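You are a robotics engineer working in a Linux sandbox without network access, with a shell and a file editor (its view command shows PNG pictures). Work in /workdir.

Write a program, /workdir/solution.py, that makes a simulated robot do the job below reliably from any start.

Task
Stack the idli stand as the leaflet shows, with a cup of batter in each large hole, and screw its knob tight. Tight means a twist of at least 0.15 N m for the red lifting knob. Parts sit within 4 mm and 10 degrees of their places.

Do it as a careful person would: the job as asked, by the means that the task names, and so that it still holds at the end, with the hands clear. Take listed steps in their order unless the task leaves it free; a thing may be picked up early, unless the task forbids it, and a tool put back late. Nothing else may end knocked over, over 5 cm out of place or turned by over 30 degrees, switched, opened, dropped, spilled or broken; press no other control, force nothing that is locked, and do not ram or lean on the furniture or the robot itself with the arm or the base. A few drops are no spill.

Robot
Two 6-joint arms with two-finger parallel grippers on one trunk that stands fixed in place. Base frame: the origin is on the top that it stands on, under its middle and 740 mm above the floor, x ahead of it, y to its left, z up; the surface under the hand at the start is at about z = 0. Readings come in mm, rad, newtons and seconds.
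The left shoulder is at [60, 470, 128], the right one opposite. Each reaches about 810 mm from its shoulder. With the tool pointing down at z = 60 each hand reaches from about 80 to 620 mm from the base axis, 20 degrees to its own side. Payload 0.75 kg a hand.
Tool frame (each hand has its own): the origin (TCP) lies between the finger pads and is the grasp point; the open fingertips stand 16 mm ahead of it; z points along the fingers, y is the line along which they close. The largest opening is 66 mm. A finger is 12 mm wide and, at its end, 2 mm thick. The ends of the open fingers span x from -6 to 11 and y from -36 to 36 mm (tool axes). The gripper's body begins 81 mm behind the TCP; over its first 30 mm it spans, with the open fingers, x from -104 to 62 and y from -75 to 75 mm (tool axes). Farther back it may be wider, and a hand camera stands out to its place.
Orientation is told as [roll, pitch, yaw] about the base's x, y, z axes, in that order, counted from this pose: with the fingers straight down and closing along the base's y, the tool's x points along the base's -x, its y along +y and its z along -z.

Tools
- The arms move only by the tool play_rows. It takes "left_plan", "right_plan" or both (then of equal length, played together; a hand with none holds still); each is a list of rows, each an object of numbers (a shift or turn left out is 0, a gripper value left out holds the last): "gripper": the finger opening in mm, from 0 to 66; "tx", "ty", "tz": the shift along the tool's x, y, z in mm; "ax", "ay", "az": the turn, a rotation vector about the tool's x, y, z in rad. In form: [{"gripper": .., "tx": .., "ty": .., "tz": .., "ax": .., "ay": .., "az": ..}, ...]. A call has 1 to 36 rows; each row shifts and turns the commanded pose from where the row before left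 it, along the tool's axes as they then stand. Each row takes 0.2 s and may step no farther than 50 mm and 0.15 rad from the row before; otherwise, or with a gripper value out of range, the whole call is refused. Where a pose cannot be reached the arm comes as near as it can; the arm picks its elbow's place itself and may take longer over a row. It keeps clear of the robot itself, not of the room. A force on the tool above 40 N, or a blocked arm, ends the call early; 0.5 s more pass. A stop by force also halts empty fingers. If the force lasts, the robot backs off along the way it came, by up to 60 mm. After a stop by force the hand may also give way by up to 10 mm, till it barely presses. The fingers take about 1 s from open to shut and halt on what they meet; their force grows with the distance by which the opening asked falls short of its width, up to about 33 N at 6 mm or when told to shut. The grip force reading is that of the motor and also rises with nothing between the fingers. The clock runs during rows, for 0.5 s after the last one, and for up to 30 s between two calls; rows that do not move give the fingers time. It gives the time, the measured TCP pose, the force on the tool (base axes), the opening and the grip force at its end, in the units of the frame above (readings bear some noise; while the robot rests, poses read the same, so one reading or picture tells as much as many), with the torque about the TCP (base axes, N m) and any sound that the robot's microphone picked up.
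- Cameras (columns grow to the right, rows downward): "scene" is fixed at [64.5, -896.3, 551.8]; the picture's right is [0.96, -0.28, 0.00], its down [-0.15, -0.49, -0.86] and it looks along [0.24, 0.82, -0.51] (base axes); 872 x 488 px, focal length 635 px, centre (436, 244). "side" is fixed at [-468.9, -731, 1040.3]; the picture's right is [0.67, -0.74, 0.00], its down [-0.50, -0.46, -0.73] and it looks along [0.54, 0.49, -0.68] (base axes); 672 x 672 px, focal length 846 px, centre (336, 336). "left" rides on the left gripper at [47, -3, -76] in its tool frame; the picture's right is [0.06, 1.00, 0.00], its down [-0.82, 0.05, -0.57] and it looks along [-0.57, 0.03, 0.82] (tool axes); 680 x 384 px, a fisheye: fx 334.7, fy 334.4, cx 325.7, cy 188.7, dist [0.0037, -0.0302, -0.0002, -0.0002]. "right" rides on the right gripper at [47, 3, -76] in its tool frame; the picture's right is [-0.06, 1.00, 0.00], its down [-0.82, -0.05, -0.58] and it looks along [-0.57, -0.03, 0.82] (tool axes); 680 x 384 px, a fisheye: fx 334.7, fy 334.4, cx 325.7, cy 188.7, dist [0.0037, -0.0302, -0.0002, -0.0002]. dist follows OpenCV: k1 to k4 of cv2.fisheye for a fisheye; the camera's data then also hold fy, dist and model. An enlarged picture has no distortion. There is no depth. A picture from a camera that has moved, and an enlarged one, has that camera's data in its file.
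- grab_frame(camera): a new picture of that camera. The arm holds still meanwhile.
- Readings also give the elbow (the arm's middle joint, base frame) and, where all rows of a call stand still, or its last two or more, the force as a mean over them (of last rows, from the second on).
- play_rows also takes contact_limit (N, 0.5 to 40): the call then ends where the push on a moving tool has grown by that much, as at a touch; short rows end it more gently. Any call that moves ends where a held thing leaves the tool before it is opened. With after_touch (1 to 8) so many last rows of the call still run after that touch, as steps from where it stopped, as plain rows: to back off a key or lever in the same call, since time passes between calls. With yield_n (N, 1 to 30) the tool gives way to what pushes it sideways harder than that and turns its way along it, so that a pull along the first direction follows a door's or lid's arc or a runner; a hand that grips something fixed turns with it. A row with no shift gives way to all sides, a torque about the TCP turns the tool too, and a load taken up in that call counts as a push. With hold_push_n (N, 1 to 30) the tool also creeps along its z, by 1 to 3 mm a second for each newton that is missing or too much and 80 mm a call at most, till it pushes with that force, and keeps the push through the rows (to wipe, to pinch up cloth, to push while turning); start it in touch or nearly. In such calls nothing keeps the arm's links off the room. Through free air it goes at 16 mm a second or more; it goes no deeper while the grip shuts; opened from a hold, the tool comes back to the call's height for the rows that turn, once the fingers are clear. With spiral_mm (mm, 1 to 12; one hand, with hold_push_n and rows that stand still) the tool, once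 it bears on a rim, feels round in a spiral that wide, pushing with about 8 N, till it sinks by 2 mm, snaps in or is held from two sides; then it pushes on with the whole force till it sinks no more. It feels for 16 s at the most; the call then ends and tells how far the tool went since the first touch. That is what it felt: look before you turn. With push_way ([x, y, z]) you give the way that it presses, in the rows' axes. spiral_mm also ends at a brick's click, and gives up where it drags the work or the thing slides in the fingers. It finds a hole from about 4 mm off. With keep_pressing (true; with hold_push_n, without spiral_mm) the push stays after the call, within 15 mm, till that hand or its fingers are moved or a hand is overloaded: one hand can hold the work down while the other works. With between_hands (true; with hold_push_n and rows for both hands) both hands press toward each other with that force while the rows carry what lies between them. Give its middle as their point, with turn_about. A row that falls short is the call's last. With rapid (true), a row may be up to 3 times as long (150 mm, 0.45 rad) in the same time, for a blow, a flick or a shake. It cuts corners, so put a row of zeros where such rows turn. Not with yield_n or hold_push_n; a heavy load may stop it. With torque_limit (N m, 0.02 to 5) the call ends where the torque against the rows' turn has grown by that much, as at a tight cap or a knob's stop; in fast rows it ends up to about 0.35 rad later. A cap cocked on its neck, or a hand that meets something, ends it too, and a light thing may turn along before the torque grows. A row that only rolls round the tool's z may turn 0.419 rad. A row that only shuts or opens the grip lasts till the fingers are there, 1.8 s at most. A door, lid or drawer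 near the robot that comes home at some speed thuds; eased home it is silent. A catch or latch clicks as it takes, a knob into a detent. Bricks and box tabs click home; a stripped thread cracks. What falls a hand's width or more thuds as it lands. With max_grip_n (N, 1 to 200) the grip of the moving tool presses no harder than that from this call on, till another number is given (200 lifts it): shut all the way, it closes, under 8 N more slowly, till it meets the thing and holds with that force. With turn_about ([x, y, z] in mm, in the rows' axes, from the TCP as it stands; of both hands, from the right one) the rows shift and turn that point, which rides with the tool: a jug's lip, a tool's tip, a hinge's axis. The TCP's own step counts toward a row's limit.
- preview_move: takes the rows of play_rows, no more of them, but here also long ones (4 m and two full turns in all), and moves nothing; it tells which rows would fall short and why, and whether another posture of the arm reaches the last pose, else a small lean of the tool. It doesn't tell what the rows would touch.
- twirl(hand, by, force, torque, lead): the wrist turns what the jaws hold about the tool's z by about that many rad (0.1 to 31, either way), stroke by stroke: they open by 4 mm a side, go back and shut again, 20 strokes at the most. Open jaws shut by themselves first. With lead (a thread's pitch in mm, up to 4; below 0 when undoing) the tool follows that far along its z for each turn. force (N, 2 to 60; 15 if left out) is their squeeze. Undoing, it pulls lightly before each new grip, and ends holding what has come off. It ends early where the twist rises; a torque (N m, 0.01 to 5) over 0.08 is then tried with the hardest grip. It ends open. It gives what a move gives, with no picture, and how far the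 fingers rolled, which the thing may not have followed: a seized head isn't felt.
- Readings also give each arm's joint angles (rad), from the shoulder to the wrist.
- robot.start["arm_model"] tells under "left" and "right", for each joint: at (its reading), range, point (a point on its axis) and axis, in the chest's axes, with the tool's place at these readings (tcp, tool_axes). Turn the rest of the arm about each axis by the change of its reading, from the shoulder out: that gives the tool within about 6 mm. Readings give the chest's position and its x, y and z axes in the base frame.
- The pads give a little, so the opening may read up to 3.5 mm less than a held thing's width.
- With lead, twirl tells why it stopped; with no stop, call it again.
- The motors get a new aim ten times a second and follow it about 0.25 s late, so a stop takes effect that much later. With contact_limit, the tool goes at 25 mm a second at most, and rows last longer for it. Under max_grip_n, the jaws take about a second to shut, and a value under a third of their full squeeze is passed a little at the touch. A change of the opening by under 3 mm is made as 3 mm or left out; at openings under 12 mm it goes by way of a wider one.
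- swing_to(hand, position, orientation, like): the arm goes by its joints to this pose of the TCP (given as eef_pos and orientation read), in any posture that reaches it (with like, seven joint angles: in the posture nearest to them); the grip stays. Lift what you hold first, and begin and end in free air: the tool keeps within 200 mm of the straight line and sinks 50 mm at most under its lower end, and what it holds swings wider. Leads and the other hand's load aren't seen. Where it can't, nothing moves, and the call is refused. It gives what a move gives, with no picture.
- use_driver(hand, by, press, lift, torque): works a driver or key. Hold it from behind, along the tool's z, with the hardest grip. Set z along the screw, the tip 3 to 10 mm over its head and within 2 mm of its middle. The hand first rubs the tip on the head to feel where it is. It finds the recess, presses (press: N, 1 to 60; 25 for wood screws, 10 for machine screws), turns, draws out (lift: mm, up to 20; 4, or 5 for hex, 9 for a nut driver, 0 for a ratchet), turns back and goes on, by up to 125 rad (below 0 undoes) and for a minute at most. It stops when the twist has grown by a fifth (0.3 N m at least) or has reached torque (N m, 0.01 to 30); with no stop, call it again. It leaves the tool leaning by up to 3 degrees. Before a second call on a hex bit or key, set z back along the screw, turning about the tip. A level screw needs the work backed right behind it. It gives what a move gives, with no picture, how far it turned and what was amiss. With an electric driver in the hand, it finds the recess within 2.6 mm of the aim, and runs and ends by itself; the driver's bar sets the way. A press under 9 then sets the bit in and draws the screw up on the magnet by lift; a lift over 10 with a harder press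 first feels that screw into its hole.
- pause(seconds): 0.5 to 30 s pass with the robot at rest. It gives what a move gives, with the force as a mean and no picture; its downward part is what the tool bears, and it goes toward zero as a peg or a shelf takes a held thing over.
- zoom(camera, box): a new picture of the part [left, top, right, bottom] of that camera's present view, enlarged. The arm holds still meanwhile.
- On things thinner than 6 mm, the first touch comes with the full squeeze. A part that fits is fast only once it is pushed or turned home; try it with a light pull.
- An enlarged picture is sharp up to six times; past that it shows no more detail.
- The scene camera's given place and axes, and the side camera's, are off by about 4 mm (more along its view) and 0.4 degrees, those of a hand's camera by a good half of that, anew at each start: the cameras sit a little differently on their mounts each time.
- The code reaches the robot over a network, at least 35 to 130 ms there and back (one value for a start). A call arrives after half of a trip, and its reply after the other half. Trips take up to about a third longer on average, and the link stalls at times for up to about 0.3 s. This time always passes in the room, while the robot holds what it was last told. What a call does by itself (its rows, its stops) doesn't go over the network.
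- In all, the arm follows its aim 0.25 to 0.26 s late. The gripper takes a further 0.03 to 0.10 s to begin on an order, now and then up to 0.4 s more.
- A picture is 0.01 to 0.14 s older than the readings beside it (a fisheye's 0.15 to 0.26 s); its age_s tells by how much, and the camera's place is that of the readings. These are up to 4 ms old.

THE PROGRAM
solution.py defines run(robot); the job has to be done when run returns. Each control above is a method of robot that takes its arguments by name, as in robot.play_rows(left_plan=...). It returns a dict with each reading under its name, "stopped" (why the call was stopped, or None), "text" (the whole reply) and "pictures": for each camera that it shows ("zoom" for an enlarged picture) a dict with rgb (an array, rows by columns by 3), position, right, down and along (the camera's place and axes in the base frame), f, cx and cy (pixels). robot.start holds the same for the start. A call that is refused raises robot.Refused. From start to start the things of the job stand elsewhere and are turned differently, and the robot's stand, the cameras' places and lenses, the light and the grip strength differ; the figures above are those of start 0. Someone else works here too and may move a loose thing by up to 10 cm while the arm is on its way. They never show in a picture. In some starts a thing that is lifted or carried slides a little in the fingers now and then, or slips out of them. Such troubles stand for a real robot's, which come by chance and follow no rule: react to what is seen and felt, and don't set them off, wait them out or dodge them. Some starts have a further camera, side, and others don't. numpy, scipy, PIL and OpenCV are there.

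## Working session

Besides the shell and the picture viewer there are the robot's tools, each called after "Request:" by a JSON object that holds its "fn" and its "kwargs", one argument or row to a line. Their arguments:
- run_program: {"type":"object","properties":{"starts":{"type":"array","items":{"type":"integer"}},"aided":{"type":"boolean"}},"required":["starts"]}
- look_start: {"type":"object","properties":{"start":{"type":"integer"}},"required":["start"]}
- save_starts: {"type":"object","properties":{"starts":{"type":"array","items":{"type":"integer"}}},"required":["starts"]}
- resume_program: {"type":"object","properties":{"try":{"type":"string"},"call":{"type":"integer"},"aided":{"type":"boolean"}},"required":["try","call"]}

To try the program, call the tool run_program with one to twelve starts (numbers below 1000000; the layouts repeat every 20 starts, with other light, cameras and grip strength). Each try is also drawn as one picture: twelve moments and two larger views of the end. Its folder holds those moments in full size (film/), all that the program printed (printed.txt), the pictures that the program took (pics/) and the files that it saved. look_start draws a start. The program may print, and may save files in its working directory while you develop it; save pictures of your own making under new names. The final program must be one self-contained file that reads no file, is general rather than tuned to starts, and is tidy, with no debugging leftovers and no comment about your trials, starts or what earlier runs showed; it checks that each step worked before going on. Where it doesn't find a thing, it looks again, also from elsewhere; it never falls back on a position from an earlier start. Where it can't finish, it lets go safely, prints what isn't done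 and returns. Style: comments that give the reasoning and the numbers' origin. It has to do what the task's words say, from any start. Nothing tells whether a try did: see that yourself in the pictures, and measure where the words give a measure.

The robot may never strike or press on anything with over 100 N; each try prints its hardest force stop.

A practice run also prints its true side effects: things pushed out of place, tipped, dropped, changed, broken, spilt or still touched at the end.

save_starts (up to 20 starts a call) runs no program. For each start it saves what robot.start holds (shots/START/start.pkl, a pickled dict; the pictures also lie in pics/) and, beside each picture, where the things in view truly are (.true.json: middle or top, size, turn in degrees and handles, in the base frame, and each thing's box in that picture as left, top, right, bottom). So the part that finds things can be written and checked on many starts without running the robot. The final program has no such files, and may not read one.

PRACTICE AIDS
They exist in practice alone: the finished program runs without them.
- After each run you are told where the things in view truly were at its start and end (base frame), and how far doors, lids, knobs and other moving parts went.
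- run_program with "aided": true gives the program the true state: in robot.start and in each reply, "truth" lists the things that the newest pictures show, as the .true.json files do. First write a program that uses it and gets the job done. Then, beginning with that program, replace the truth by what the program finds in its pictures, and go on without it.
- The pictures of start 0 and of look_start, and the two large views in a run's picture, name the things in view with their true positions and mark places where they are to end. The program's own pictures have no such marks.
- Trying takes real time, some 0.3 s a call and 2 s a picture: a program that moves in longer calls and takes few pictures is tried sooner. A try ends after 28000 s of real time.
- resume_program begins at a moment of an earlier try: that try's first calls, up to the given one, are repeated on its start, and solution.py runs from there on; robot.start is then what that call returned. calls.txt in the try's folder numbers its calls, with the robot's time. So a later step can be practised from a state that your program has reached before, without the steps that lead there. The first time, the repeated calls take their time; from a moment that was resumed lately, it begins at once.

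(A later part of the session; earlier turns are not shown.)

```bash
cd /workdir && cat dev/job.py
```

```text
# ---------------------------------------------------------------- the job

LOOKING_DOWN = -29  # degrees of lean at which the camera stands right above the fingertips
# How a part is held: how far under its frame the fingertips go, its width there, and the force in N.
Grip = collections.namedtuple('Grip', 'depth width force')
GRIPS = {CUP: Grip(9, 58, 18), SPACER: Grip(10, 20, 20), PLATE: Grip(-3, 20, 30), WASHER: Grip(5.5, 26, 28),
         KNOB: Grip(15, 30, 25),
         FALLEN_CUP: Grip(6, 57, 18), FALLEN_SPACER: Grip(4, 20, 20), FALLEN_KNOB: Grip(5, 30, 25)}
HEADINGS = np.arange(0, 360, 6) * DEG
LEANS = (-40, LOOKING_DOWN, -15, 0, 23, 34, 50)  # past these the hand's body would come down to the trays
STROKE = 4.75  # of the hand's 6.1 rad of roll; the rest is for its zero's error and for tightening
KNOB_SET_ON = TIP - 2 * TIER + KNOB.height - 5  # over the top plate, after a first turn on the stud
TRIES = 12


def grip_pose(point, yaw, lean):
    """The tool pose (lean in degrees) that puts the fingers' lowest corner at point; upright, the tool's axis."""
    axes = tool_axes(yaw, lean * DEG)
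    return pose(point - axes @ [np.interp(lean, (-29, 0, 29), (-3, 0, 8)), 0, 16], axes)


def lean_of(tool):
    return np.degrees(np.arcsin(-tool[2, 0]))


def backed_off(tool, distance):
    """The tool shifted level, so that its camera sees past the held part what was under it."""
    return shifted(tool, -distance * unit(tool[:3, 0] * [1, 1, 0]))


class Job:
    """The left hand does the cups, the right one all that goes on the post."""

    def __init__(self, robot):
        self.left, self.right = self.arms = [Arm(robot, name) for name in ('left', 'right')]
        self.scene = Scene(self.arms)
        self.survey = Survey(self.scene)
        self.let_go_at = None   # where a part left the fingers, as long as it is not known where it went
        self.idle_twists = []   # the torque readings while the knob ran free

    def other(self, arm):
        return self.right if arm is self.left else self.left

    # ------------------------------------------------------------ holding things

    @staticmethod
    def has_width(arm, width):
        """The pads give, so the opening reads up to 3.5 mm less than what they hold."""
        return -4.5 < arm.gap - width < 2.5

    def fetch(self, arm, kind, lean, plate_heading=None):
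        """Pick up the loose part of this kind that is nearest to the stand, unless one is in hand."""
        scene, survey = self.scene, self.survey
        for _ in range(4):  # a fallen part may have to be moved, then righted, then taken
            if scene.held[arm]:
                return scene.held[arm]
            if all(survey.is_doubtful(part) for part in scene.loose if part.kind.upright is kind):
                survey.search(arm, kind)
            part = min((part for part in scene.loose if part.kind.upright is kind), default=None,
                       key=lambda part: (survey.is_doubtful(part), level_distance(part.point, scene.stand.tip[:3, 3])))
            if part is None:
                raise Stuck(f'no {kind.name} is left to be found')
            try:
                if part.kind is kind:
                    with contextlib.suppress(Cramped):
                        self.pick(arm, part, lean, plate_heading)
                if scene.held[arm] is None:
                    self.rescue(arm, part)
            except Setback:
                survey.misses.append(Part(part.kind, part.frame))
                raise
        raise Setback(f'the {kind.name} could not be taken as it is needed')

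    def pick(self, arm, part, lean, plate_heading):
        """Take an upright part. It may be moved until the last moment, so it gets a second look."""
        kind, depth = part.kind, GRIPS[part.kind].depth

        def amiss(yaw):
            """A plate should come to the post with the hand turned as planned."""
            return 0 if plate_heading is None else wrap(yaw - yaw_of(part.frame) - plate_heading, np.pi / 2)

        def at(z):
            return grip_pose(part.point + UP * z, yaw, lean)

        yaw, _ = self.hover(arm, part, depth, [(20 * abs(amiss(yaw)), yaw, lean) for yaw in HEADINGS])
        self.sight_part(arm, part)
        lies_flat = kind is WASHER and part.point[2] < WASHER.rest - 5
        if lies_flat:  # off its pedestal, only nearly upright fingers that touch the ground get at it
            depth = WASHER.height + 0.5
            yaw, lean = self.hover(arm, part, depth, [(abs(lean), yaw, lean) for yaw in HEADINGS for lean in (0, -10, -20)])
        arm.land(at(kind.crown + 4))
        self.sight_part(arm, part)
        if lies_flat:  # as they shut they drag the tray, so their way is kept short
            arm.grip(GRIPS[kind].width + 9)
        if np.hypot(*arm.miss(at(0))[:2]) > 2.5:
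            arm.line_to(at(kind.crown + 11), 8)
            arm.land(at(kind.crown + 4))
        self.take(arm, part, at(-depth))

    def rescue(self, arm, part):
        """Take a part that lies on its side, or in a tight spot, as room allows, and put it back on its tray."""
        kind, depth = part.kind, GRIPS[part.kind].depth
        self.hover(arm, part, 0, [(abs(lean - LOOKING_DOWN) / 3, yaw, lean) for yaw in HEADINGS for lean in LEANS[:4]])
        self.sight_part(arm, part)
        if kind is kind.upright:
            stances = [(abs(lean) / 10, yaw, lean) for yaw in HEADINGS for lean in LEANS[:-2]]
        else:  # across its axis, and best so that leaning the hand over sets it upright
            stances = [(60 * (not LEANS[0] <= lean + way * kind.tilt <= LEANS[-1]), yaw_of(part.frame) + turn, lean)
                       for way, turn in ((1, 0), (-1, np.pi)) for lean in LEANS]
        yaw, lean = self.hover(arm, part, depth, stances)
        dbg('rescue', np.degrees(yaw), lean)
        arm.land(grip_pose(part.point + UP * (kind.crown + 4), yaw, lean))
        self.take(arm, part, grip_pose(part.point - UP * depth, yaw, lean))
        self.put_back(arm)

    def hover(self, arm, part, depth, stances):
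        """Go above a part, in that of the stances (cost, yaw, lean) which has most room for the grip."""
        kind = part.kind
        heights = (max(CLUTTER_TOP - part.point[2], kind.crown) + 14, -depth,
                   CLUTTER_TOP + 14 - part.point[2] + kind.height - depth)  # before, during and after it
        options = [(cost + abs(wrap(yaw - heading(arm.tool))), [grip_pose(part.point + UP * z, yaw, lean) for z in heights])
                   for cost, yaw, lean in stances]
        tool = self.scene.best_poses(arm, options, [part, CLUTTER])[0]
        self.scene.travel(arm, tool)
        return heading(tool), lean_of(tool)

    def sight_part(self, arm, part):
        """Correct a loose part's place from right above it. If it has gone, look for it."""
        frame = part.kind.sight_resting(arm.look(), part.frame)
        dbg(part.kind.name, 'seen', frame is not None and (difference(frame, part.frame) * [1, 1, 1, 57, 57, 57])[[0, 1, 2, 5]].round(1))
        if frame is None:
            self.scene.loose.remove(part)
            self.survey.search(arm, part.kind.upright, part.point)
            raise Setback(f'the {part.kind.name} was no longer where it had been seen')
        part.frame = frame

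    def take(self, arm, part, goal):
        """From right above goal: go down to it, grip the part and lift it."""
        scene, kind, grip = self.scene, part.kind, GRIPS[part.kind]
        arm.line_to(shifted(arm.tool, -UP * arm.miss(goal)[2]), 6, touching=True)
        dbg('reached', arm.miss(goal))
        if arm.miss(goal)[2] > 4:
            raise Setback(f'the fingers do not get down to the {kind.name}')
        arm.grip(0, grip.force)
        dbg('gap', arm.gap, arm.reply[arm.name + '_grasp_force'], arm.miss(goal))
        if not self.has_width(arm, grip.width):
            raise Setback(f'the fingers shut to {arm.gap:.0f} mm instead of on the {kind.name}')
        scene.loose.remove(part)
        self.survey.misses += [part] * (2 if kind is WASHER else 0)  # its bare pedestal looks like it
        scene.held[arm] = Part(kind, inverse(arm.tool) @ part.frame)
        scene.lift(arm, CLUTTER_TOP + 8)
        self.check_grip(arm)

    def check_grip(self, arm):
        kind = self.scene.held[arm].kind
        if arm.gap < GRIPS[kind].width - 8:
            raise Setback(f'the {kind.name} slipped out of the fingers')

    def measure_held(self, picture):
        """The fingers shift a part as they shut, and it may slide on the way."""
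        held = self.scene.held[picture.arm]
        for slide in (0, 6):
            seen = held.kind.sight(picture, shifted(picture.tool @ held.frame, -UP * slide))
            dbg('held', slide, picture.arm.gap, seen and (difference(seen.in_base, picture.tool @ held.frame) * [1, 1, 1, 57, 57, 57]).round(1))
            if seen:
                held.frame = seen.in_tool
                return

    def release(self, arm):
        self.let_go_at = carry(arm.tool, self.scene.held[arm].point)
        self.scene.held[arm] = None
        arm.grip(WIDE_OPEN)

    def put_back(self, arm):
        """Set the part in hand down on a tray: upright, or else lying so that the next grip can right it."""
        scene, held, options = self.scene, self.scene.held[arm], []
        kind, frame = held.kind.upright, held.frame @ held.kind.own
        if not LEANS[0] - 8 < lean_of(inverse(frame)) < LEANS[-1] + 8:
            kind, frame = held.kind, held.frame
        next_lean = LEANS[0] if kind is not kind.upright else 0 if kind is KNOB else LOOKING_DOWN
        for place, yaw in itertools.product(scene.vacant_places(kind, arm.tool[:3, 3]), HEADINGS):
            goal = level_pose(place + UP * kind.height, yaw) @ inverse(frame)
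            next_grip = grip_pose(place + UP * (kind.height - GRIPS[kind].depth), yaw, next_lean)
            options.append((np.linalg.norm(difference(goal, arm.tool) * [0.02, 0.02, 0, 0, 0, 1]),
                            [shifted(goal, UP * (CLUTTER_TOP + 12)), goal, next_grip]))
        above, goal = scene.best_poses(arm, options, [CLUTTER])[:2]
        scene.travel(arm, above)
        self.check_grip(arm)
        arm.line_to(goal, 6, touching=True)
        dbg('put back', kind.name, arm.miss(goal), goal[:3, 3], np.degrees(heading(goal)), lean_of(goal))
        scene.loose.append(Part(kind, goal @ frame))
        scene.held[arm] = None
        arm.grip(WIDE_OPEN)
        arm.line_to(shifted(arm.tool, UP * 30), 10)

    def recover(self, arm):
        """After a setback: keep a part that is still held, lifting it off the stand; else open the fingers."""
        scene, held = self.scene, self.scene.held[arm]
        if held is None:
            arm.grip(WIDE_OPEN)
            return
        arm.grip(0, GRIPS[held.kind].force)
        point = carry(arm.tool, held.point)
        off_post = level_distance(point, scene.stand.tip[:3, 3])
        if arm.gap < GRIPS[held.kind].width - 8:
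            self.release(arm)
        elif held.kind is not held.kind.upright:
            self.put_back(arm)
        elif off_post < 12:
            scene.lift(arm, scene.stand.tip[2, 3] + 4)
        elif held.kind is CUP and off_post < PLATE.radius and point[2] < scene.stand.plate[2, 3] + CUP.height + 2:
            # A cup that has met the plate may be cocked in the fingers; the tray sets it upright.
            scene.lift(arm, scene.stand.plate[2, 3] + CUP_BAND + 2)
            self.put_back(arm)

    # ------------------------------------------------------------ the stand

    def bring_stand_near(self):
        """Where the stand is laid out, no hand reaches over its post with the fingers down."""
        scene, arm = self.scene, self.right
        scene.park(self.left)
        self.survey.find_stand(arm)
        spot, base = self.survey.free_spot(), scene.stand.plate
        if level_distance(spot, base[:3, 3]) < 10:
            return
        # With its axes toward the left shoulder, no hole lies right behind the post.
        toward = np.arctan2(*(spot - self.left.shoulder)[1::-1])
        target = level_pose(spot, yaw_of(base) + np.clip(wrap(toward - yaw_of(base), np.pi / 2), -20 * DEG, 20 * DEG))
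        options = []
        for quarter, lean in itertools.product(range(4), (-29, 20, 30, 40, 50, 60)):
            grip = pose(UP * 95, tool_axes(quarter * np.pi / 2, lean * DEG)) @ pose([-2, 0, -6])
            before = grip @ pose([0, 0, -45])
            options.append((abs(lean) / 10, [base @ before, base @ grip, shifted(base @ grip, UP * 20),
                                             shifted(target @ grip, UP * 20), target @ before]))
        before, grip = scene.best_poses(arm, options)[:2]
        dbg('stand grip', np.degrees(heading(grip)), lean_of(grip))
        scene.travel(arm, before)
        if not self.survey.sight_stand(arm.look()):
            raise Setback('the stand was no longer where it had been seen')
        arm.line_to(scene.stand.plate @ inverse(base) @ grip, 12)
        arm.grip(0, 30)
        if not self.has_width(arm, 8):
            raise Setback(f'the fingers shut to {arm.gap:.0f} mm instead of on the post')
        held = inverse(arm.tool) @ scene.stand.plate
        try:
            arm.line_to(shifted(arm.tool, UP * 20), 8)
            arm.line_to(shifted(target, UP * 20) @ inverse(held), 15)
            guess = arm.tool @ held
            seen = arm.look().fit(PLATE.outline, guess, PLATE.spread, 6, Stand(guess).solids([TIERS]))
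            dbg('stand in hand', seen and (round(seen.match, 2), round(seen.cover, 2), difference(seen.in_base, guess).round(2)))
            if seen and seen.match > 0.6:
                held = seen.in_tool
            arm.land(shifted(target, UP * 8) @ inverse(held), held[:3, 3], within=2.5)
        finally:  # wherever it has got to, it is set down
            here = arm.tool @ held
            scene.stand.set_plate(level_pose([*here[:2, 3], STAND_SHEET], yaw_of(here)))
            arm.line_to(shifted(scene.stand.plate, -UP) @ inverse(held), 4, touching=True)
        arm.grip(WIDE_OPEN)
        arm.line_to(arm.tool @ pose([0, 0, -45]), 15)
        self.survey.find_stand(arm)
        dbg('stand set', difference(scene.stand.plate, target))
        if level_distance(spot, scene.stand.plate[:3, 3]) > 10:
            raise Setback('the stand did not get to its place')

    def set_stand_up(self):
        """Bring the stand near, and calibrate both arms where they will work on it."""
        self.bring_stand_near()
        mark = Mark(self.scene.stand.plate[:3, 3], yaw_of(self.scene.stand.plate))
        for arm in (self.right, self.left):
            self.scene.park(self.other(arm))
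            self.survey.circle_stand(arm, mark)
            self.survey.find_stand(arm)
            if level_distance(mark.point, self.scene.stand.plate[:3, 3]) > 8:
                raise Setback('the stand was no longer where it had been seen')
        self.survey.list_parts()

    def approach(self, arm, hover, sight):
< truncated lines 279-303 >
...if at_stand else (False, None)
        if seated:
            self.let_go_at = None
            return
        # No part is spare: until this one turns up, the next try only looks again.
        if astray and kind is CUP:
            self.scene.loose.append(astray)
            self.let_go_at = None
        elif self.survey.search(arm, kind, self.let_go_at):
            self.let_go_at = None
        raise Setback(f'the {kind.name} is not in its place')

    def inspect(self, arm, kind, seat):
        """Look from where the hand is, and if that does not show the part in its seat, from other sides.

        Tells whether it is seated and, if it was only seen a little beside or above its seat, where.
        """
        stand, part, astray = self.scene.stand, Part(kind, level_pose(seat)), None
        for picture in itertools.chain([arm.look()], self.survey.look_round(arm, carry(stand.plate, seat), 210)):
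            if kind is not PLATE:
                self.survey.sight_stand(picture, [part])
            guess = pose(carry(stand.plate, seat), (stand.tip if kind is PLATE else stand.plate)[:3, :3])
            seen = kind.sight(picture, guess, [POST.at(stand.tip)] * (kind is not KNOB))
            dbg('seated', seen and (difference(seen.in_base, guess) * [1, 1, 1, 57, 57, 57]).round(1), seen and round(level_distance(seen.at_height(guess[2, 3]), guess[:3, 3]), 1))
            if seen is None:
                continue
            # Heights come from apparent sizes, so they are less sure than places.
            point, high = seen.at_height(guess[2, 3]), seen.in_base[2, 3] - guess[2, 3]
            if level_distance(point, guess[:3, 3]) < 3 and -6 < high < 4 and tilt_of(seen.in_base) < 7 * DEG:
                if kind is PLATE:
                    stand.set_plate(level_pose(point, yaw_of(seen.in_base)))
                stand.parts = [] if kind is PLATE else stand.parts + [part]
                return True, None
            astray = Part(kind, level_pose(seen.in_base[:3, 3]))
        return False, astray

    # ------------------------------------------------------------ cups

    def add_cup(self):
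        """The holes are filled from the far side, so that the hand never reaches over a cup."""
        stand = self.scene.stand
        seats = [seat for seat in HOLES + UP * CUP_BAND if not any(np.allclose(seat, part.point) for part in stand.parts)]
        seat = max(seats, key=lambda seat: level_distance(carry(stand.plate, seat), self.left.shoulder))
        return lambda: self.place(self.left, CUP, seat, self.put_cup)

    def put_cup(self, seat):
        scene, stand, arm = self.scene, self.scene.stand, self.left

        def point(z):
            """A cup turns its plate as it slides in: aim it so that the plates' holes come in line."""
            turn = np.clip(stand.turn_to_post(yaw_of(stand.plate)), -2 * DEG, 2 * DEG)
            return carry(stand.plate, rotation(UP * turn) @ seat) + UP * z

        hover = CUP.height + 8  # its foot clears the other cups
        depth = GRIPS[CUP].depth
        options = [((lean - LOOKING_DOWN) / 12, [grip_pose(point(z - depth), yaw, lean) for z in (hover, 0)])
                   for yaw in HEADINGS for lean in (LOOKING_DOWN, -24, -18, -10, 0, 12)]
        tool = scene.best_poses(arm, options, [TIERS, CLUTTER])[0]
        dbg('CUP', seat[:2], lean_of(tool), np.degrees(heading(tool)))
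        held = self.fetch(arm, CUP, lean_of(tool))

        def goal(z, yaw):
            return level_pose(point(z), yaw) @ inverse(held.frame)

        options = [(0, [goal(z, yaw) for z in (hover, 0)]) for yaw in HEADINGS]
        yaw = yaw_of(scene.best_poses(arm, options, [TIERS, CLUTTER], room=0)[0] @ held.frame)
        self.approach(arm, lambda: goal(hover, yaw), self.survey.sight_stand)
        arm.land(goal(CUP.height - CUP_BAND + 4, yaw), held.point, within=1.8)
        # Its tapered foot centres it over the last 4 mm; led all the way, it could cock in the fingers.
        arm.line_to(goal(3.5, yaw), 5, touching=True)
        dbg('down', arm.miss(goal(0, yaw), held.point))
        if arm.miss(goal(0, yaw), held.point)[2] > 11:  # caught on the sheet, it stays 17 mm high
            raise Setback('the cup does not go into its hole')
        self.release(arm)
        arm.line_to(shifted(arm.tool, UP * 30), 10)

    # ------------------------------------------------------------ spacers, plates and the washer

    def add_on_post(self, kind, z):
        return lambda: self.place(self.right, kind, UP * z, functools.partial(self.thread, kind))

    def thread(self, kind, seat):
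        scene, stand, arm = self.scene, self.scene.stand, self.right
        tip, depth = stand.tip[2, 3], GRIPS[kind].depth
        over = tip + kind.height + 10
        # With the fingertips 83 mm under the post's tip, the camera comes within 10 mm of it.
        # The lowest parts slide the rest of the way by themselves.
        lowest = max(stand.plate[2, 3] + seat[2] + 1, tip - 83 + depth)
        options = [(0, [grip_pose(stand.on_axis(z - depth), yaw, LOOKING_DOWN) for z in (over + 15, lowest)]) for yaw in HEADINGS]
        planned = heading(scene.best_poses(arm, options, [POST, CLUTTER])[0])
        dbg('THREAD', kind.name, np.degrees(planned))
        held = self.fetch(arm, kind, LOOKING_DOWN, planned - yaw_of(stand.tip) if kind is PLATE else None)

        def goal(z, yaw):
            return level_pose(stand.on_axis(z), yaw + stand.turn_to_post(yaw) * (kind is PLATE)) @ inverse(held.frame)

        def aside(yaw):
            """From here the post's top is seen beside the part, or through one of a plate's holes."""
            tool = goal(over, yaw)
            if kind is not PLATE:
                return backed_off(tool, 24)
            return shifted(tool, -max(HOLES @ stand.tip[:3, :3].T, key=lambda hole: hole @ tool[:3, 0]))

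        options = [(0, [goal(over, yaw), goal(lowest, yaw), aside(yaw), backed_off(goal(over, yaw), 40)]) for yaw in HEADINGS]
        yaw = yaw_of(scene.best_poses(arm, options, [POST, CLUTTER], room=0)[0] @ held.frame)
        self.approach(arm, lambda: aside(yaw), self.survey.sight_post)
        foot = carry(held.frame, -UP * kind.height)
        # The soft arm pushes with 1 N for each mm that it lags; from about 6 N the thin washer flips.
        patience = 3.5 if kind is WASHER else 6.0

        def gets_past(level):
            """Lower the part in small steps, till it is past a level or lags behind."""
            for below in np.arange(patience - 0.5, 12, 1.5):
                tool = goal(level + kind.height - below, yaw)
                arm.line_to(tool, 2.5, touching=True)
                lag = arm.miss(tool, foot)[2]
                dbg('stage', level, below, arm.miss(tool, foot))
                if below - lag > 4 or lag > patience:
                    return below - lag > 4

        # The joints stop by chance within about 1 mm, which is all the play: so try more than once.
        for _ in range(4):
            arm.line_to(goal(over + 2, yaw), 15)
            arm.land(goal(tip + kind.height + 4, yaw), foot, within=0.8, tries=5)
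            dbg('over', arm.miss(goal(tip + kind.height + 4, yaw), foot), np.degrees(heading(arm.tool)))
            if gets_past(tip) and (kind is WASHER or gets_past(tip - TIP + SHOULDER)):
                break
            scene.lift(arm, tip + 2)
        else:
            raise Setback(f'the {kind.name} does not get onto the post')
        arm.line_to(goal(lowest, yaw), 6, touching=True)
        dbg('home', arm.miss(goal(lowest, yaw), foot))
        if arm.miss(goal(lowest, yaw), foot)[2] > 7:
            raise Setback(f'the {kind.name} does not slide down the post')
        self.release(arm)
        scene.travel(arm, backed_off(goal(over, yaw), 40))

    # ------------------------------------------------------------ the knob

    def stroke_start(self):
        """The hand's axes, upright and turned back as far as a stroke needs."""
        return tool_axes(np.arctan2(*(self.scene.stand.tip[:3, 3] - self.right.shoulder)[1::-1]) + STROKE / 2, 0)

    def add_knob(self):
        return lambda: self.place(self.right, KNOB, UP * KNOB_SET_ON, self.start_knob)

    def start_knob(self, _):
        """Feel the knob onto the stud, and give it a first turn before letting go."""
        stand, arm = self.scene.stand, self.right
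        held, axes = self.fetch(arm, KNOB, 0), self.stroke_start()

        def foot():
            return carry(held.frame, -UP * KNOB.height)

        def goal(z, offset=(0, 0)):
            return pose(stand.tip[:3, 3] + UP * z + axes @ ([*offset, 0] - foot()), axes)

        def touch(offset):
            """Where the knob's foot comes to rest under about 8 N, counted from the post's tip."""
            arm.line_to(goal(10, offset), 10)
            arm.land(goal(4, offset), foot(), within=1.0, tries=4)
            arm.line_to(goal(-9, offset), 2.5, touching=True)
            self.check_grip(arm)
            dbg('touch', np.round(offset, 1), arm.miss(goal(0), foot()), arm.reply['right_contact_force'])
            return arm.miss(goal(0), foot())

        self.approach(arm, lambda: backed_off(goal(10), 20), self.survey.sight_post)
        # The bore is hidden. A touch beside it tells the height at which the knob merely rests on
        # the stud; within 1.3 mm of the bore's middle it sinks 3 to 4 mm lower.
        heights = [touch((0, 5))[2]]
        for offset in [(0, 0), (0, 0), *ring(1.5, 0, 6)[:, :2]]:
            miss = touch(offset)
            if np.median(heights) - miss[2] > 2.3 and np.hypot(*miss[:2]) < 4.5:
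                break
            heights.append(miss[2])
        else:
            raise Setback('the knob does not go onto the stud')
        # The push that is left helps the thread to catch.
        arm.roll(STROKE, 0.14, torque_limit=0.12)
        dbg('first stroke', arm.miss(goal(0), foot()), arm.reply['stopped'], arm.reply['right_moment'])
        self.release(arm)

    def grip_knob(self):
        """Turn the open hand back, centre it on the knob and shut it."""
        scene, stand, arm, grip = self.scene, self.scene.stand, self.right, GRIPS[KNOB]
        knob = stand.parts[-1]

        def goal():
            return pose(carry(stand.plate, knob.point) + UP * (FINGERTIPS[2] - grip.depth), self.stroke_start())

        if np.linalg.norm(arm.miss(goal())) > 12:
            scene.travel(arm, goal())
        else:
            arm.roll(wrap(heading(arm.tool) - heading(goal()) + np.pi - 1) - np.pi + 1, 0.4)
        guess = stand.plate @ knob.frame
        seen = KNOB.sight(arm.look(), guess)
        dbg('knob', seen and (round(seen.match, 2), seen.in_base[:3, 3].round(1)), arm.miss(goal()))
        if seen:
            stand.set_tip(level_pose([*seen.in_base[:2, 3], stand.tip[2, 3]], yaw_of(stand.tip)))
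            knob.frame = shifted(knob.frame, UP * (seen.in_base[2, 3] - guess[2, 3]))
        miss = arm.miss(goal())
        if np.hypot(*miss[:2]) > 1.5 or abs(miss[2]) > 2.5:
            arm.line_to(shifted(goal(), UP * 6), 8)
            arm.land(goal())
        arm.grip(0, grip.force)
        if not self.has_width(arm, grip.width):
            raise Setback(f'the fingers shut to {arm.gap:.0f} mm instead of on the knob')

    def screw_knob(self):
        """Stroke by stroke till the twist rises: 8 mm of thread take ten strokes at a pitch of 1 mm."""
        arm = self.right
        for _ in range(14):
            self.grip_knob()
            if self.scene.stand.parts[-1].point[2] > KNOB_SET_ON - 1.5:  # the thread may not have caught yet
                arm.line_to(shifted(arm.tool, -3 * UP), touching=True)
            ran_free = arm.roll(STROKE, 0.14, torque_limit=0.12)
            dbg('stroke', ran_free, arm.angles[5], arm.reply['right_moment'], arm.reply['right_contact_force'], arm.gap)
            if ran_free:
                self.idle_twists.append(arm.reply['right_moment'][2])
            tight = not ran_free and self.tighten()
            arm.grip(WIDE_OPEN if tight else 46)
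            if tight:
                return
        raise Stuck('the knob does not get tight')

    def tighten(self):
        """Turn on in small steps, since a stop on torque springs back. Tells whether the twist is enough.

        The readings include the joint's friction, as seen while the knob ran free. The aim of
        0.25 N m leaves room for their noise. Pressing down keeps the stand from turning along.
        """
        arm, idle = self.right, np.median(self.idle_twists or [0.1])
        arm.line_to(shifted(arm.tool, -7 * UP), touching=True)
        twists = [0.0]
        while len(twists) < 22 and min(twists[-2:]) < 0.25:
            arm.roll(0.02, 0.02)
            twists.append(arm.reply['right_moment'][2] - idle)
        dbg('twists', idle, np.round(twists, 2), arm.angles[5], arm.reply['right_contact_force'])
        return min(twists[-2:]) > 0.19

    # ------------------------------------------------------------ the whole

    def steps(self):
        """What is to be done, in the leaflet's order: a name, the hand, and the step to try."""
        yield 'finding the parts', self.right, self.survey.first
        yield 'setting the stand within reach', self.right, self.set_stand_up
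        for tier in (1, 2, 3):
            if tier > 1:
                yield f'the plate of tier {tier}', self.right, self.add_on_post(PLATE, TIER)
            for number in (1, 2, 3, 4):
                yield f'cup {number} of tier {tier}', self.left, self.add_cup()
            yield f'spacer {tier}', self.right, self.add_on_post(SPACER, HUB_TOP + SPACER.height)
        yield 'the washer', self.right, self.add_on_post(WASHER, HUB_TOP + SPACER.height + WASHER.height)
        yield 'setting the knob on', self.right, self.add_knob()
        yield 'screwing the knob tight', self.right, self.screw_knob

    def persist(self, name, arm, step):
        self.scene.mishaps = []
        for tried in range(TRIES):
            try:
                if tried:
                    self.recover(arm)
                return step()
            except Setback as setback:
                print(f'Setback at {name}: {setback}')
                self.scene.mishaps.append(arm.tool)
        raise Stuck(f'it failed {TRIES} times')

    def withdraw(self, arm):
        """Put back what is in hand, and get clear."""
        if self.scene.held[arm]:
            self.put_back(arm)
        self.scene.park(arm)


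def run(robot):
    job = Job(robot)
    for name, arm, step in job.steps():
        try:
            job.persist(name, arm, step)
        except Stuck as reason:
            print(f'Not done: {name} and all that follows, as {reason}.')
            break
    else:
        print('Done: the stand is stacked and its knob is tight.')
    for arm in job.arms:
        try:
            job.persist('withdrawing', arm, functools.partial(job.withdraw, arm))
        except Stuck:
            print(f'Not done: the {arm.name} hand could not withdraw.')
```

```bash
cd /workdir && cat solution.py | head -70; cat dev/final.py; cat dev/build.py; cat dev/mock.py
```

```text
import numpy as np
from scipy.spatial.transform import Rotation
def run(robot):
    def yaw(r): return Rotation.from_euler('xyz', r['right_orientation'])
    R0=yaw(robot.start); out=[]; c=0; known=set(robot.start)
    def step(a):
        nonlocal c
        r=robot.play_rows(right_plan=[{'az':a},{'tx':0},{'tx':0}]); c+=a
        out.append(f"{-(yaw(r)*R0.inv()).as_rotvec()[2]:.2f}/{r['right_moment'][2]:.2f}")
        extra=[l for l in r['text'].split('\n') if 'sound' in l or 'crack' in l or 'hear' in l or 'click' in l]
        if extra or r['stopped']: out.append(str((extra,r['stopped'])))
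        return r
    for k in range(50): r=step(0.04)
    print(' '.join(out), r['right_contact_force']); out.clear()
    for k in range(30): step(-0.06)
    print(' '.join(out))
# builds the clean program: no log, no dbg lines
import sys,re
src='\n'.join(open('/workdir/dev/'+p+'.py').read() for p in 'core parts scene survey job'.split())
out='\n'.join(l for l in src.split('\n') if not l.lstrip().startswith('dbg('))
assert 'dbg' not in out
compile(out,'s','exec')
open(sys.argv[1] if len(sys.argv)>1 else '/workdir/solution.py','w').write(out)
print(len(out.split('\n')),'lines; longest',max(map(len,out.split('\n'))))
import sys
open('/workdir/solution.py','w').write('\n'.join(open('/workdir/dev/'+p+'.py').read() for p in sys.argv[1:]))
# dev only: kinematic mock, vision always confirms the guess
import sys,pickle,json,glob,time,copy
for _p in ('core','parts','scene','survey','job'): exec(compile(open(f'/workdir/dev/{_p}.py').read(),_p,'exec'))
np.set_printoptions(suppress=True,linewidth=200,precision=1)
V=len(sys.argv)==2
def dbg(*a):
    if V and a[0] in('CUP','THREAD','spot','stand grip','over','stroke','twists'): print(*a)
Arm.SAG=Arm.SAG*0; Arm.PLAY=Arm.PLAY*0; Arm.PLAY_PER_LOAD=Arm.PLAY_PER_LOAD*0
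class Mock:
    class Refused(Exception): pass
    def __init__(s,st):
        s.start=pickle.load(open(f'/workdir/shots/{st}/start.pkl','rb')); s.k={n:Arm(s,n) for n in('left','right')}; s.t=0; s.n=0; s.w=0; s.turn=0; s.pics=0
    def reply(s,stopped=None,m=0.09):
        r=dict(stopped=stopped); s.n+=1
        for n,a in s.k.items():
            T=a.chain(a.angles)[0]; r[n+'_eef_pos']=T[:3,3].tolist(); r[n+'_orientation']=Rotation.from_matrix(T[:3,:3]@FINGERS_DOWN).as_euler('xyz').tolist()
            r[n+'_joint angles']=np.insert(a.angles,2,0).tolist(); r[n+'_finger_gap']=a.gap; r[n+'_moment']=[0,0,m]; r[n+'_contact_force']=[0,0,0]; r[n+'_grasp_force']=0
        return r
    def play_rows(s,left_plan=None,right_plan=None,**o):
        a=s.k['left' if left_plan else 'right']; rows=left_plan or right_plan; assert len(rows)<=36,len(rows); s.t+=.5+.2*len(rows); stop=None
        for r in rows:
            t=np.array([r.get(k,0) for k in('tx','ty','tz')]); w=np.array([r.get(k,0) for k in('ax','ay','az')])
            assert np.linalg.norm(t)<=50 and (np.linalg.norm(w)<=.15 or set(r)=={'az'} and abs(w[2])<=.419),r
            if 'gripper' in r: a.gap=r['gripper'] or WIDTH[0]; s.t+=1
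            a.angles=a.angles_for(a.chain(a.angles)[0]@pose(t,rotation(w)),a.angles)
            assert (a.angles>a.limits[:,0]).all() and (a.angles<a.limits[:,1]).all(),a.angles
            if 'torque_limit' in o:
                s.turn+=w[2]
                if s.turn>38: stop='torque'; break
        if 'hold_push_n' in o: a.angles=a.angles_for(a.chain(a.angles)[0]@pose([0,0,4+4.4*('spiral_mm' in o)]),a.angles)
        return s.reply(stop,.4 if s.turn>38 else .09)
    def swing_to(s,**k): s.t+=1; return s.reply()
    def grab_frame(s,camera):
        a=s.k[camera]; c=a.chain(a.angles)[0]@a.mount; s.pics+=1
        return dict(pictures={camera:{**s.start['pictures'][camera],'position':c[:3,3],'right':c[:3,0],'down':c[:3,1],'along':c[:3,2]}})
    def zoom(s,camera,box): return dict(pictures=dict(zoom=s.grab_frame(camera)['pictures'][camera]))
Picture.fit=lambda s,o,g,*a,**k: Sighting(s,inverse(s.camera)@g,np.eye(6),.9,.9)
PlateKind.find=lambda *a:[]
Picture.seek=lambda s,o,g,*a,**k: g
Kind.has_colour=lambda *a: True
WIDTH=[8]; _fetch=Job.fetch
def fetch(s,arm,kind,*a): WIDTH[0]=GRIPS[kind].width-1.5; return _fetch(s,arm,kind,*a)
Job.fetch=fetch
_miss=Arm.miss; TOUCH=[0]
def miss(s,*a):
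    m=_miss(s,*a)
    if sys._getframe(1).f_code.co_name=='touch': m[2]=0 if np.hypot(*m[:2])>1.3 else -3.5
    return m
Arm.miss=miss
_route=Scene.route
def route(s,arm,goal):
    t=time.time(); r=_route(s,arm,goal); t=time.time()-t
    if t>2: print('SLOW',arm.name,round(t,1),len(r),arm.tool[:3,3].round(),goal[:3,3].round(),[(T[:3,3].round().tolist(),round(heading(T)/DEG)) for T in r] if V else '')
    return r
Scene.route=route
for st in map(int,sys.argv[1:]):
    th={}
    for f in glob.glob(f'/workdir/shots/{st}/pics/*.true.json'):
        for t in json.load(open(f))['things']: th[(t['name'],tuple(t['centre']))]=t
    def first(s):
        sc=s.scene
        for a in s.arms: sc.park(a)
        for (n,c),t in th.items():
            if 'base' in n: sc.stand=Stand(level_pose([*c[:2],24],wrap(t['yaw']*DEG,np.pi/2))); B=np.array([*c[:2],0])
            else:
                k=CUP if 'cup' in n else SPACER if 'spacer' in n else PLATE if 'plate' in n else None
                if k: sc.loose.append(Part(k,level_pose([*c[:2],k.rest],t['yaw']*DEG)))
        for k,cnt,ds in((CUP,12,[(x,y) for x in(-155,-50,55) for y in(190,282,374,466)]),(SPACER,3,[(-150,-158),(-150,-213),(-150,-268)]),(PLATE,2,[(24,-214),(-108,-404)]),(WASHER,1,[(64,-367)]),(KNOB,1,[(66,-440)])):
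            for d in sorted(ds,key=lambda d:-min([level_distance(p.point,B[:2]+d) for p in sc.loose if p.kind is k]+[999]))[:cnt-sum(p.kind is k for p in sc.loose)]: sc.loose.append(Part(k,level_pose([*(B[:2]+d),k.rest])))
        sc.unknown=[]; sc.laid_out=[Part(p.kind,p.frame) for p in sc.loose if p.kind is not WASHER]; sc.fence_off_leaflet(max(B[0],*[p.point[0] for p in sc.loose if p.kind is PLATE])+88,B[1])
        Survey.free_spot=lambda s:np.array([220-20*(B[1]>40),np.clip(5,B[1]-20,B[1]+45),24])
    Survey.list_parts=lambda s:None; Survey.first=first; WIDTH[0]=7.5
    t=time.time(); r=Mock(st); print('== start',st,end=' '); run(r); print('   calls',r.n,'pics',r.pics,'clock',round(r.t),'cpu',round(time.time()-t),flush=True)
```

```bash
cd /workdir && sed -n 1,400p dev/core.py
```

```text
"""Stack the idli stand: cups, spacers and plates in the leaflet's order, then washer and knob.

The arms' readings are off by degrees while the post leaves half a millimetre of play, so the
program first calibrates both arms from hand-camera pictures of the parts, and then looks again
from close by before every grip and every fit. Lengths are in mm, angles in rad.
"""
import collections
import contextlib
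import copy
import functools
import itertools

import cv2
import numpy as np
from scipy.sparse.csgraph import dijkstra
from scipy.spatial import ConvexHull
from scipy.spatial.transform import Rotation

UP = np.array([0.0, 0.0, 1.0])
DEG = np.pi / 180


class Setback(Exception):
    """Something did not go as planned, but the step can be tried again; the message says what."""


class Cramped(Setback):
    """The hand has no room or reach for any of the poses that would do."""


class Stuck(Exception):
    """The job cannot be finished; the message says why."""


# ---------------------------------------------------------------- geometry

def rotation(vector):
    return cv2.Rodrigues(np.asarray(vector, float))[0]


def rotation_vector(matrix):
    return Rotation.from_matrix(matrix).as_rotvec()


def pose(point=(0, 0, 0), axes=np.eye(3)):
    result = np.eye(4)
    result[:3, :3], result[:3, 3] = axes, point
    return result


def level_pose(point, yaw=0.0):
    return pose(point, rotation(UP * yaw))


def inverse(frame):
    return pose(-frame[:3, 3] @ frame[:3, :3], frame[:3, :3].T)


def carry(frame, points):
    """Points given in a frame, expressed in that frame's parent."""
    return np.asarray(points, float) @ frame[:3, :3].T + frame[:3, 3]


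def shifted(frame, shift):
    return pose(frame[:3, 3] + shift, frame[:3, :3])


def difference(goal, frame):
    """The shift and the rotation vector (parent's axes) that lead from frame to goal."""
    return np.r_[goal[:3, 3] - frame[:3, 3], rotation_vector(goal[:3, :3] @ frame[:3, :3].T)]


def nudged(frame, step):
    return pose(frame[:3, 3] + step[:3], rotation(step[3:]) @ frame[:3, :3])


def yaw_of(frame):
    return np.arctan2(frame[1, 0], frame[0, 0])


def tilt_of(frame):
    return np.arccos(np.clip(frame[2, 2], -1, 1))


def level_distance(first, second):
    return np.hypot(*(first[:2] - second[:2]))


def wrap(angle, period=2 * np.pi):
    return (angle + period / 2) % period - period / 2


def unit(vectors):
    return vectors / (np.linalg.norm(vectors, axis=-1, keepdims=True) + 1e-12)


FINGERS_DOWN = np.diag([-1.0, 1.0, -1.0])
WRIST = np.array([0.0, 0.0, -200.0])  # where the three wrist axes meet, in the tool frame


def heading(tool):
    """The yaw of a tool, told by its closing line, which stays level whatever the lean."""
    return np.arctan2(-tool[0, 1], tool[1, 1])


def tool_axes(yaw, lean):
    """Fingers down with a level closing line. A negative lean brings the camera over the tips."""
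    return rotation(UP * yaw) @ rotation([0, -lean, 0]) @ FINGERS_DOWN


def ring(radius, z, count, centre=(0, 0)):
    """Points on a level circle, each with its direction along the circle (six columns)."""
    angle = (np.arange(count) + 0.3) * 2 * np.pi / count
    cos, sin = np.cos(angle), np.sin(angle)
    return np.c_[centre[0] + radius * cos, centre[1] + radius * sin, z + 0 * cos, -sin, cos, 0 * cos]


def line(start, end, count):
    start, end = np.asarray(start, float), np.asarray(end, float)
    along = (np.arange(count)[:, None] + 0.5) / count
    return np.c_[start + along * (end - start), np.tile(unit(end - start), (count, 1))]


class Solid:
    """A convex body, to tell what it hides from a camera and how near it comes to things."""

    def __init__(self, corners, planes=None):
        self.corners = np.asarray(corners, float)
        self.planes = planes
        if planes is None:
            self.planes = np.unique(ConvexHull(self.corners).equations.round(5), axis=0)

    @staticmethod
    def box(xs, ys, zs):
        return Solid([(x, y, z) for x in xs for y in ys for z in zs])

    @staticmethod
    def drum(radius, bottom, top):
        # A thin post needs corners all along it, or a hand could pass between its ends unnoticed.
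        levels = np.linspace(bottom, top, 2 + int((top - bottom) / (2 * radius)))
        return Solid(np.vstack([ring(radius * 1.02, z, 16)[:, :3] for z in levels]))

    def at(self, frame):
        normals = self.planes[:, :3] @ frame[:3, :3].T
        return Solid(carry(frame, self.corners), np.c_[normals, self.planes[:, 3] - normals @ frame[:3, 3]])

    def distance(self, points):
        """A lower bound of each point's distance; negative inside."""
        return (points @ self.planes[:, :3].T + self.planes[:, 3]).max(1)

    def hides(self, eye, points, margin):
        outside = self.planes[:, :3] @ eye + self.planes[:, 3] - margin
        rate = (points - eye) @ self.planes[:, :3].T
        meet = -outside / np.where(np.abs(rate) < 1e-9, 1e-9, rate)
        enter = np.where(rate < 0, meet, 0).max(1)
        leave = np.where(rate >= 0, meet, 1).min(1)
        return np.maximum(enter, 0) < np.minimum(leave, 1)


# The hand in its tool frame: the robot's data sheet, and pictures of it for the tapers.
FINGER = np.array([(x, y, 16) for x in (-4, 9) for y in (0, 2)]
                  + [(x, y, -32) for x in (-25, 27) for y in (0, 18)]
                  + [(x, y, -81) for x in (-25, 27) for y in (0, 20)], float)
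HAND_BODY = [Solid.box((-32, 32), (-76, 76), (-120, -81)),     # rail
             Solid.box((30, 62), (-14, 14), (-92, -68)),       # camera
             Solid.box((-104, -30), (-23, 23), (-135, -92)),   # bracket
             Solid.box((-35, 35), (-35, 35), (-230, -120))]    # wrist
FINGER_SOLIDS = [Solid(FINGER), Solid(FINGER * [1, -1, 1])]
WIDE_OPEN = 66.0
FINGERTIPS = (0, 0, 16)
STILL = {'tx': 0.0}  # a row that does not move


def fingers(gap):
    return [solid.at(pose([0, side * gap / 2, 0])) for solid, side in zip(FINGER_SOLIDS, (1, -1))]


# ---------------------------------------------------------------- pictures

def edge_field(image):
    """Each pixel's edge as a vector of length up to 1. Its angle is doubled, so that it does not
    matter which side of the edge is the brighter one."""
    dx, dy = (cv2.Sobel(image, cv2.CV_32F, *order) / 8 for order in ((1, 0), (0, 1)))
    xx, yy, xy = (dx * dx).sum(2), (dy * dy).sum(2), (dx * dy).sum(2)
    return np.dstack([xx - yy, 2 * xy]) / (xx + yy + 30)[..., None]


def edge_code(along):
    """What edge_field holds on sharp edges that run along these directions."""
    doubled = 2 * np.arctan2(along[:, 0], -along[:, 1])
    return np.c_[np.cos(doubled), np.sin(doubled)]


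def exposure_gain(rgb):
    """What brings the trays' green to 125, so that one set of colour tests does for dim and bright light."""
    red, green, blue = rgb.reshape(-1, 3).T.astype(float)
    tray = green[(green > 1.15 * red) & (blue > 0.5 * green) & (green > 30)]  # the floor is green, but lacks blue
    return float(np.clip(125 / np.median(tray), 0.6, 2.2)) if len(tray) > 2000 else 1.0


class Picture:
    """A hand camera's picture, with the joint angles at which it was taken."""

    def __init__(self, data, arm, scale=1.0):
        # A picture's own pose data are not used: they lie a millimetre off the hand's readings.
        self.arm, self.gap, self.angles = arm, arm.gap, arm.angles
        self.focal = np.array([data['f'], data.get('fy', data['f'])])
        self.fisheye = data['dist'] if data.get('model') == 'fisheye' else None
        # Whole pictures count from a pixel's corner, enlarged ones from its middle.
        self.centre = np.array([data['cx'], data['cy']], float) - 0.5 * (self.fisheye is not None)
        self.rgb = data['rgb'].astype(np.float32) * arm.gain
        if scale < 1:
            self.rgb = cv2.resize(self.rgb, None, fx=scale, fy=scale, interpolation=cv2.INTER_AREA)
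            self.focal, self.centre = self.focal * scale, (self.centre + 0.5) * scale - 0.5
        self.size = np.array(self.rgb.shape[1::-1])
        # The square root evens out the contrast of edges in dark and in bright parts.
        self.image = cv2.GaussianBlur(np.sqrt(self.rgb * 255), (0, 0), 0.9)

    @property
    def tool(self):
        return self.arm.true_tool(self.angles)

    @property
    def camera(self):
        return self.tool @ self.arm.true_mount()

    def project(self, points):
        """Pixels of points that are given in the camera's frame."""
        if self.fisheye is None:
            return points[..., :2] / np.maximum(points[..., 2:], 1e-3) * self.focal + self.centre
        off_axis = np.hypot(points[..., 0], points[..., 1]) + 1e-9
        angle = np.arctan2(off_axis, points[..., 2])
        bent = angle * np.polyval([*self.fisheye[::-1], 1], np.minimum(angle, 1.3) ** 2)
        return points[..., :2] * (bent / off_axis)[..., None] * self.focal + self.centre

    def shows(self, points, solids=(), margin=2.0):
        """Which points (camera frame) are in the picture, and behind neither a finger nor a solid."""
        pixels = self.project(points)
        seen = (points[:, 2] > 0.5 * np.linalg.norm(points, axis=1))  # the fisheye is black past 60 degrees
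        seen &= ((pixels > 3) & (pixels < self.size - 4)).all(1)
        to_camera = inverse(self.arm.true_mount())
        for finger in fingers(self.gap):
            seen[seen] = ~finger.at(to_camera).hides(np.zeros(3), points[seen], margin)
        if solids:
            to_camera = inverse(self.camera)
            for solid in solids:
                seen[seen] = ~solid.at(to_camera).hides(np.zeros(3), points[seen], 0.0)
        return seen

    def sample(self, pixels, image=None):
        pixels = pixels.astype(np.float32)
        return cv2.remap(self.image if image is None else image, pixels[..., 0], pixels[..., 1],
                         cv2.INTER_LINEAR, borderMode=cv2.BORDER_REPLICATE)

    def colours(self, points, solids=()):
        """The colours at points (base frame), and which of the points the picture shows."""
        points = carry(inverse(self.camera), points)
        return self.sample(self.project(points)[None], self.rgb)[0].astype(float), self.shows(points, solids)

    def edge_offsets(self, pixels, normals, reach):
        """How far along each normal the likeliest edge lies, and its contrast."""
        step = max(0.5, reach / 16)
        offsets = np.arange(-reach - 2 * step, reach + 2.01 * step, step)
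        profile = self.sample(pixels[:, None] + offsets[None, :, None] * normals[:, None])
        slope = np.linalg.norm(profile[:, 2:] - profile[:, :-2], axis=-1) / np.sqrt(2 * step)
        offsets, inner = offsets[1:-1], slope[:, 1:-1]
        peaks = (inner >= slope[:, :-2]) & (inner > slope[:, 2:])
        merit = peaks * np.minimum(inner, 25) * np.exp(-(offsets[1:-1] / reach) ** 2)
        row, best = np.arange(len(pixels)), merit.argmax(1) + 1
        before, peak, after = (slope[row, best + k] for k in (-1, 0, 1))
        fraction = np.clip(0.5 * (before - after) / np.minimum(before - 2 * peak + after, -1e-6), -1, 1)
        return offsets[best] + fraction * step, peak * (merit.max(1) > 0)

    def fit(self, outline, guess, spread, reach, solids=()):
        """Move an outline from its guessed pose (base frame) onto the picture's edges.

        outline(eye) gives points and directions in the thing's frame; spread is how far the guess
        may be off (shift and turn, base axes); reach is how far edges are sought at first, in mm.
        """
        camera = self.camera
        start = frame = inverse(camera) @ guess
        to_camera = np.kron(np.eye(2), camera[:3, :3].T)
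        prior = to_camera @ np.diag(1 / np.square(spread, dtype=float)) @ to_camera.T
        widest = max(3.0, reach * self.focal[0] / np.linalg.norm(frame[:3, 3]))
        for width in [*np.geomspace(widest, 2.5, 6), 2.0]:
            model = outline(inverse(frame)[:3, 3])
            total = len(model)
            model = model[self.shows(carry(frame, model[:, :3]), solids)]
            if len(model) < 12:
                return None
            points = carry(frame, model[:, :3])
            pixels = self.project(points)
            along = unit(self.project(points + 0.05 * model[:, 3:] @ frame[:3, :3].T) - pixels)
            normals = np.c_[-along[:, 1], along[:, 0]]
            offsets, contrast = self.edge_offsets(pixels, normals, width)
            targets = pixels + offsets[:, None] * normals
            slopes = np.stack([((self.project(points + 0.01 * axis) - pixels) * normals).sum(1) / 0.01
                               for axis in np.eye(3)], 1)
            jacobian = np.c_[slopes, np.cross(points - frame[:3, 3], slopes)]
            for _ in range(4):
                miss = ((targets - self.project(carry(frame, model[:, :3]))) * normals).sum(1)
                # Grain gives slopes of up to about 3; wrong edges are damped by their distance.
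                weight = np.clip((contrast - 2) / 8, 0, 1) / (1 + (miss / (0.35 * width)) ** 2) ** 2
                information = jacobian.T @ (jacobian * weight[:, None])
                pull = jacobian.T @ (miss * weight) + prior @ difference(start, frame)
                frame = nudged(frame, np.linalg.solve(information + prior, pull))
        hits = np.count_nonzero((np.abs(miss) < 1.2) & (contrast > 3))
        return Sighting(self, frame, information, hits / len(model), hits / total)

    def seek(self, outline, guess, within, turns=(0.0,), solids=()):
        """Try all level shifts of up to within mm, and turns, and return the pose that lies best on edges.

        This goes before a fit where many edges run side by side, so that the nearest is often wrong.
        """
        to_camera, field = inverse(self.camera), edge_field(self.image)
        grain = np.linalg.norm(carry(to_camera, guess[:3, 3])) / self.focal[0]  # one pixel
        steps = np.arange(-within, within + grain, grain)
        shifts = np.array([(x, y, 0) for x in steps for y in steps])
        best, merit = guess, 0
        for turn in turns:
            frame = to_camera @ guess @ level_pose((0, 0, 0), turn)
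            model = outline(inverse(frame)[:3, 3])
            model = model[self.shows(carry(frame, model[:, :3]), solids)]
            if len(model) < 12:
                continue
            points = carry(frame, model[:, :3])
            along = self.project(points + 0.05 * model[:, 3:] @ frame[:3, :3].T) - self.project(points)
            pixels = self.project(points + (shifts @ to_camera[:3, :3].T)[:, None])
            merits = (self.sample(pixels, field) * edge_code(along)).sum(2).mean(1)
            if merits.max() > merit:
                best, merit = shifted(guess, shifts[merits.argmax()]) @ level_pose((0, 0, 0), turn), merits.max()
        return best

    def from_above(self, z, centre, half, grain):
        """The plane at height z as seen from straight above: colours, what is valid, and places."""
        steps = np.arange(-half, half + grain, grain)
        places = np.stack([*np.meshgrid(centre[0] + steps, centre[1] + steps), np.full((len(steps),) * 2, z)], -1)
        points = carry(inverse(self.camera), places)
        sparse = points[::3, ::3]
        valid = self.shows(sparse.reshape(-1, 3)).reshape(sparse.shape[:2]).repeat(3, 0).repeat(3, 1)
        return self.sample(self.project(points)), valid[:len(steps), :len(steps)], places

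    def matches(self, outline, z, centre, half, grain, yaws=(0.0,), least=0.25):
        """Level poses at which edges run as the outline's do, the best first."""
        size = np.abs(outline[:, :2]).max() + 2 * grain
        image, valid, places = self.from_above(z, centre, half + size, grain)
        field = cv2.GaussianBlur(edge_field(image) * valid[..., None], (0, 0), 1.0)
        middle = int(size / grain)
        scores = []
        for yaw in yaws:
            turn = rotation(UP * yaw)
            cells = np.round(outline[:, :3] @ turn.T / grain).astype(int) + middle
            template = np.zeros((2 * middle + 1, 2 * middle + 1, 2), np.float32)
            np.add.at(template, (cells[:, 1], cells[:, 0]), edge_code(outline[:, 3:] @ turn.T))
            scores.append(cv2.matchTemplate(field, template, cv2.TM_CCORR) / len(outline))
        best, which = np.max(scores, 0), np.argmax(scores, 0)
        peaks = (best >= cv2.dilate(best, np.ones((middle | 1,) * 2, np.uint8))) & (best > least)
        cells = sorted(zip(*np.nonzero(peaks)), key=lambda cell: -best[cell])
        return [level_pose(places[row + middle, column + middle], yaws[which[row, column]])
                for row, column in cells]


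def camera_pose(data):
    axes = Rotation.from_matrix(np.array([data['right'], data['down'], data['along']]).T).as_matrix()
    return pose(data['position'], axes)


class Sighting:
    """A thing's pose in a camera's frame. match is the share of the outline in view that lay on
    edges, cover the share of the whole outline."""

    def __init__(self, picture, frame, information, match, cover):
        self.arm, self.angles = picture.arm, picture.angles
        self.frame, self.information, self.match, self.cover = frame, information, match, cover

    @property
    def in_tool(self):
        return self.arm.true_mount() @ self.frame

    @property
    def in_base(self):
        return self.arm.true_tool(self.angles) @ self.in_tool

    def at_height(self, z):
        """Where the line of sight to the thing's origin meets the given height."""
        eye = (self.arm.true_tool(self.angles) @ self.arm.true_mount())[:3, 3]
        sight = self.in_base[:3, 3] - eye
        return eye + sight * (z - eye[2]) / sight[2]


# ---------------------------------------------------------------- arms

class Arm:
    """One arm: its true geometry (as far as calibrated) and its moves."""

    # Sizes to expect of the errors: six joint zeros, the mount's shift and tilt, the camera's shift
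    # and tilt, four joints' give under gravity (rad per N m) and three link lengths.
    ERROR_SIZES = np.r_[0.02, 0.02, 0.02, 0.06, 0.06, 0.06, [6.0] * 3, [0.01] * 3, [2.0] * 3, [0.004] * 3,
                        0.002, 0.003, 0.015, 0.015, [0.7] * 3]
    # A joint hangs below its command under its load, and friction, which grows with the load, keeps it
```

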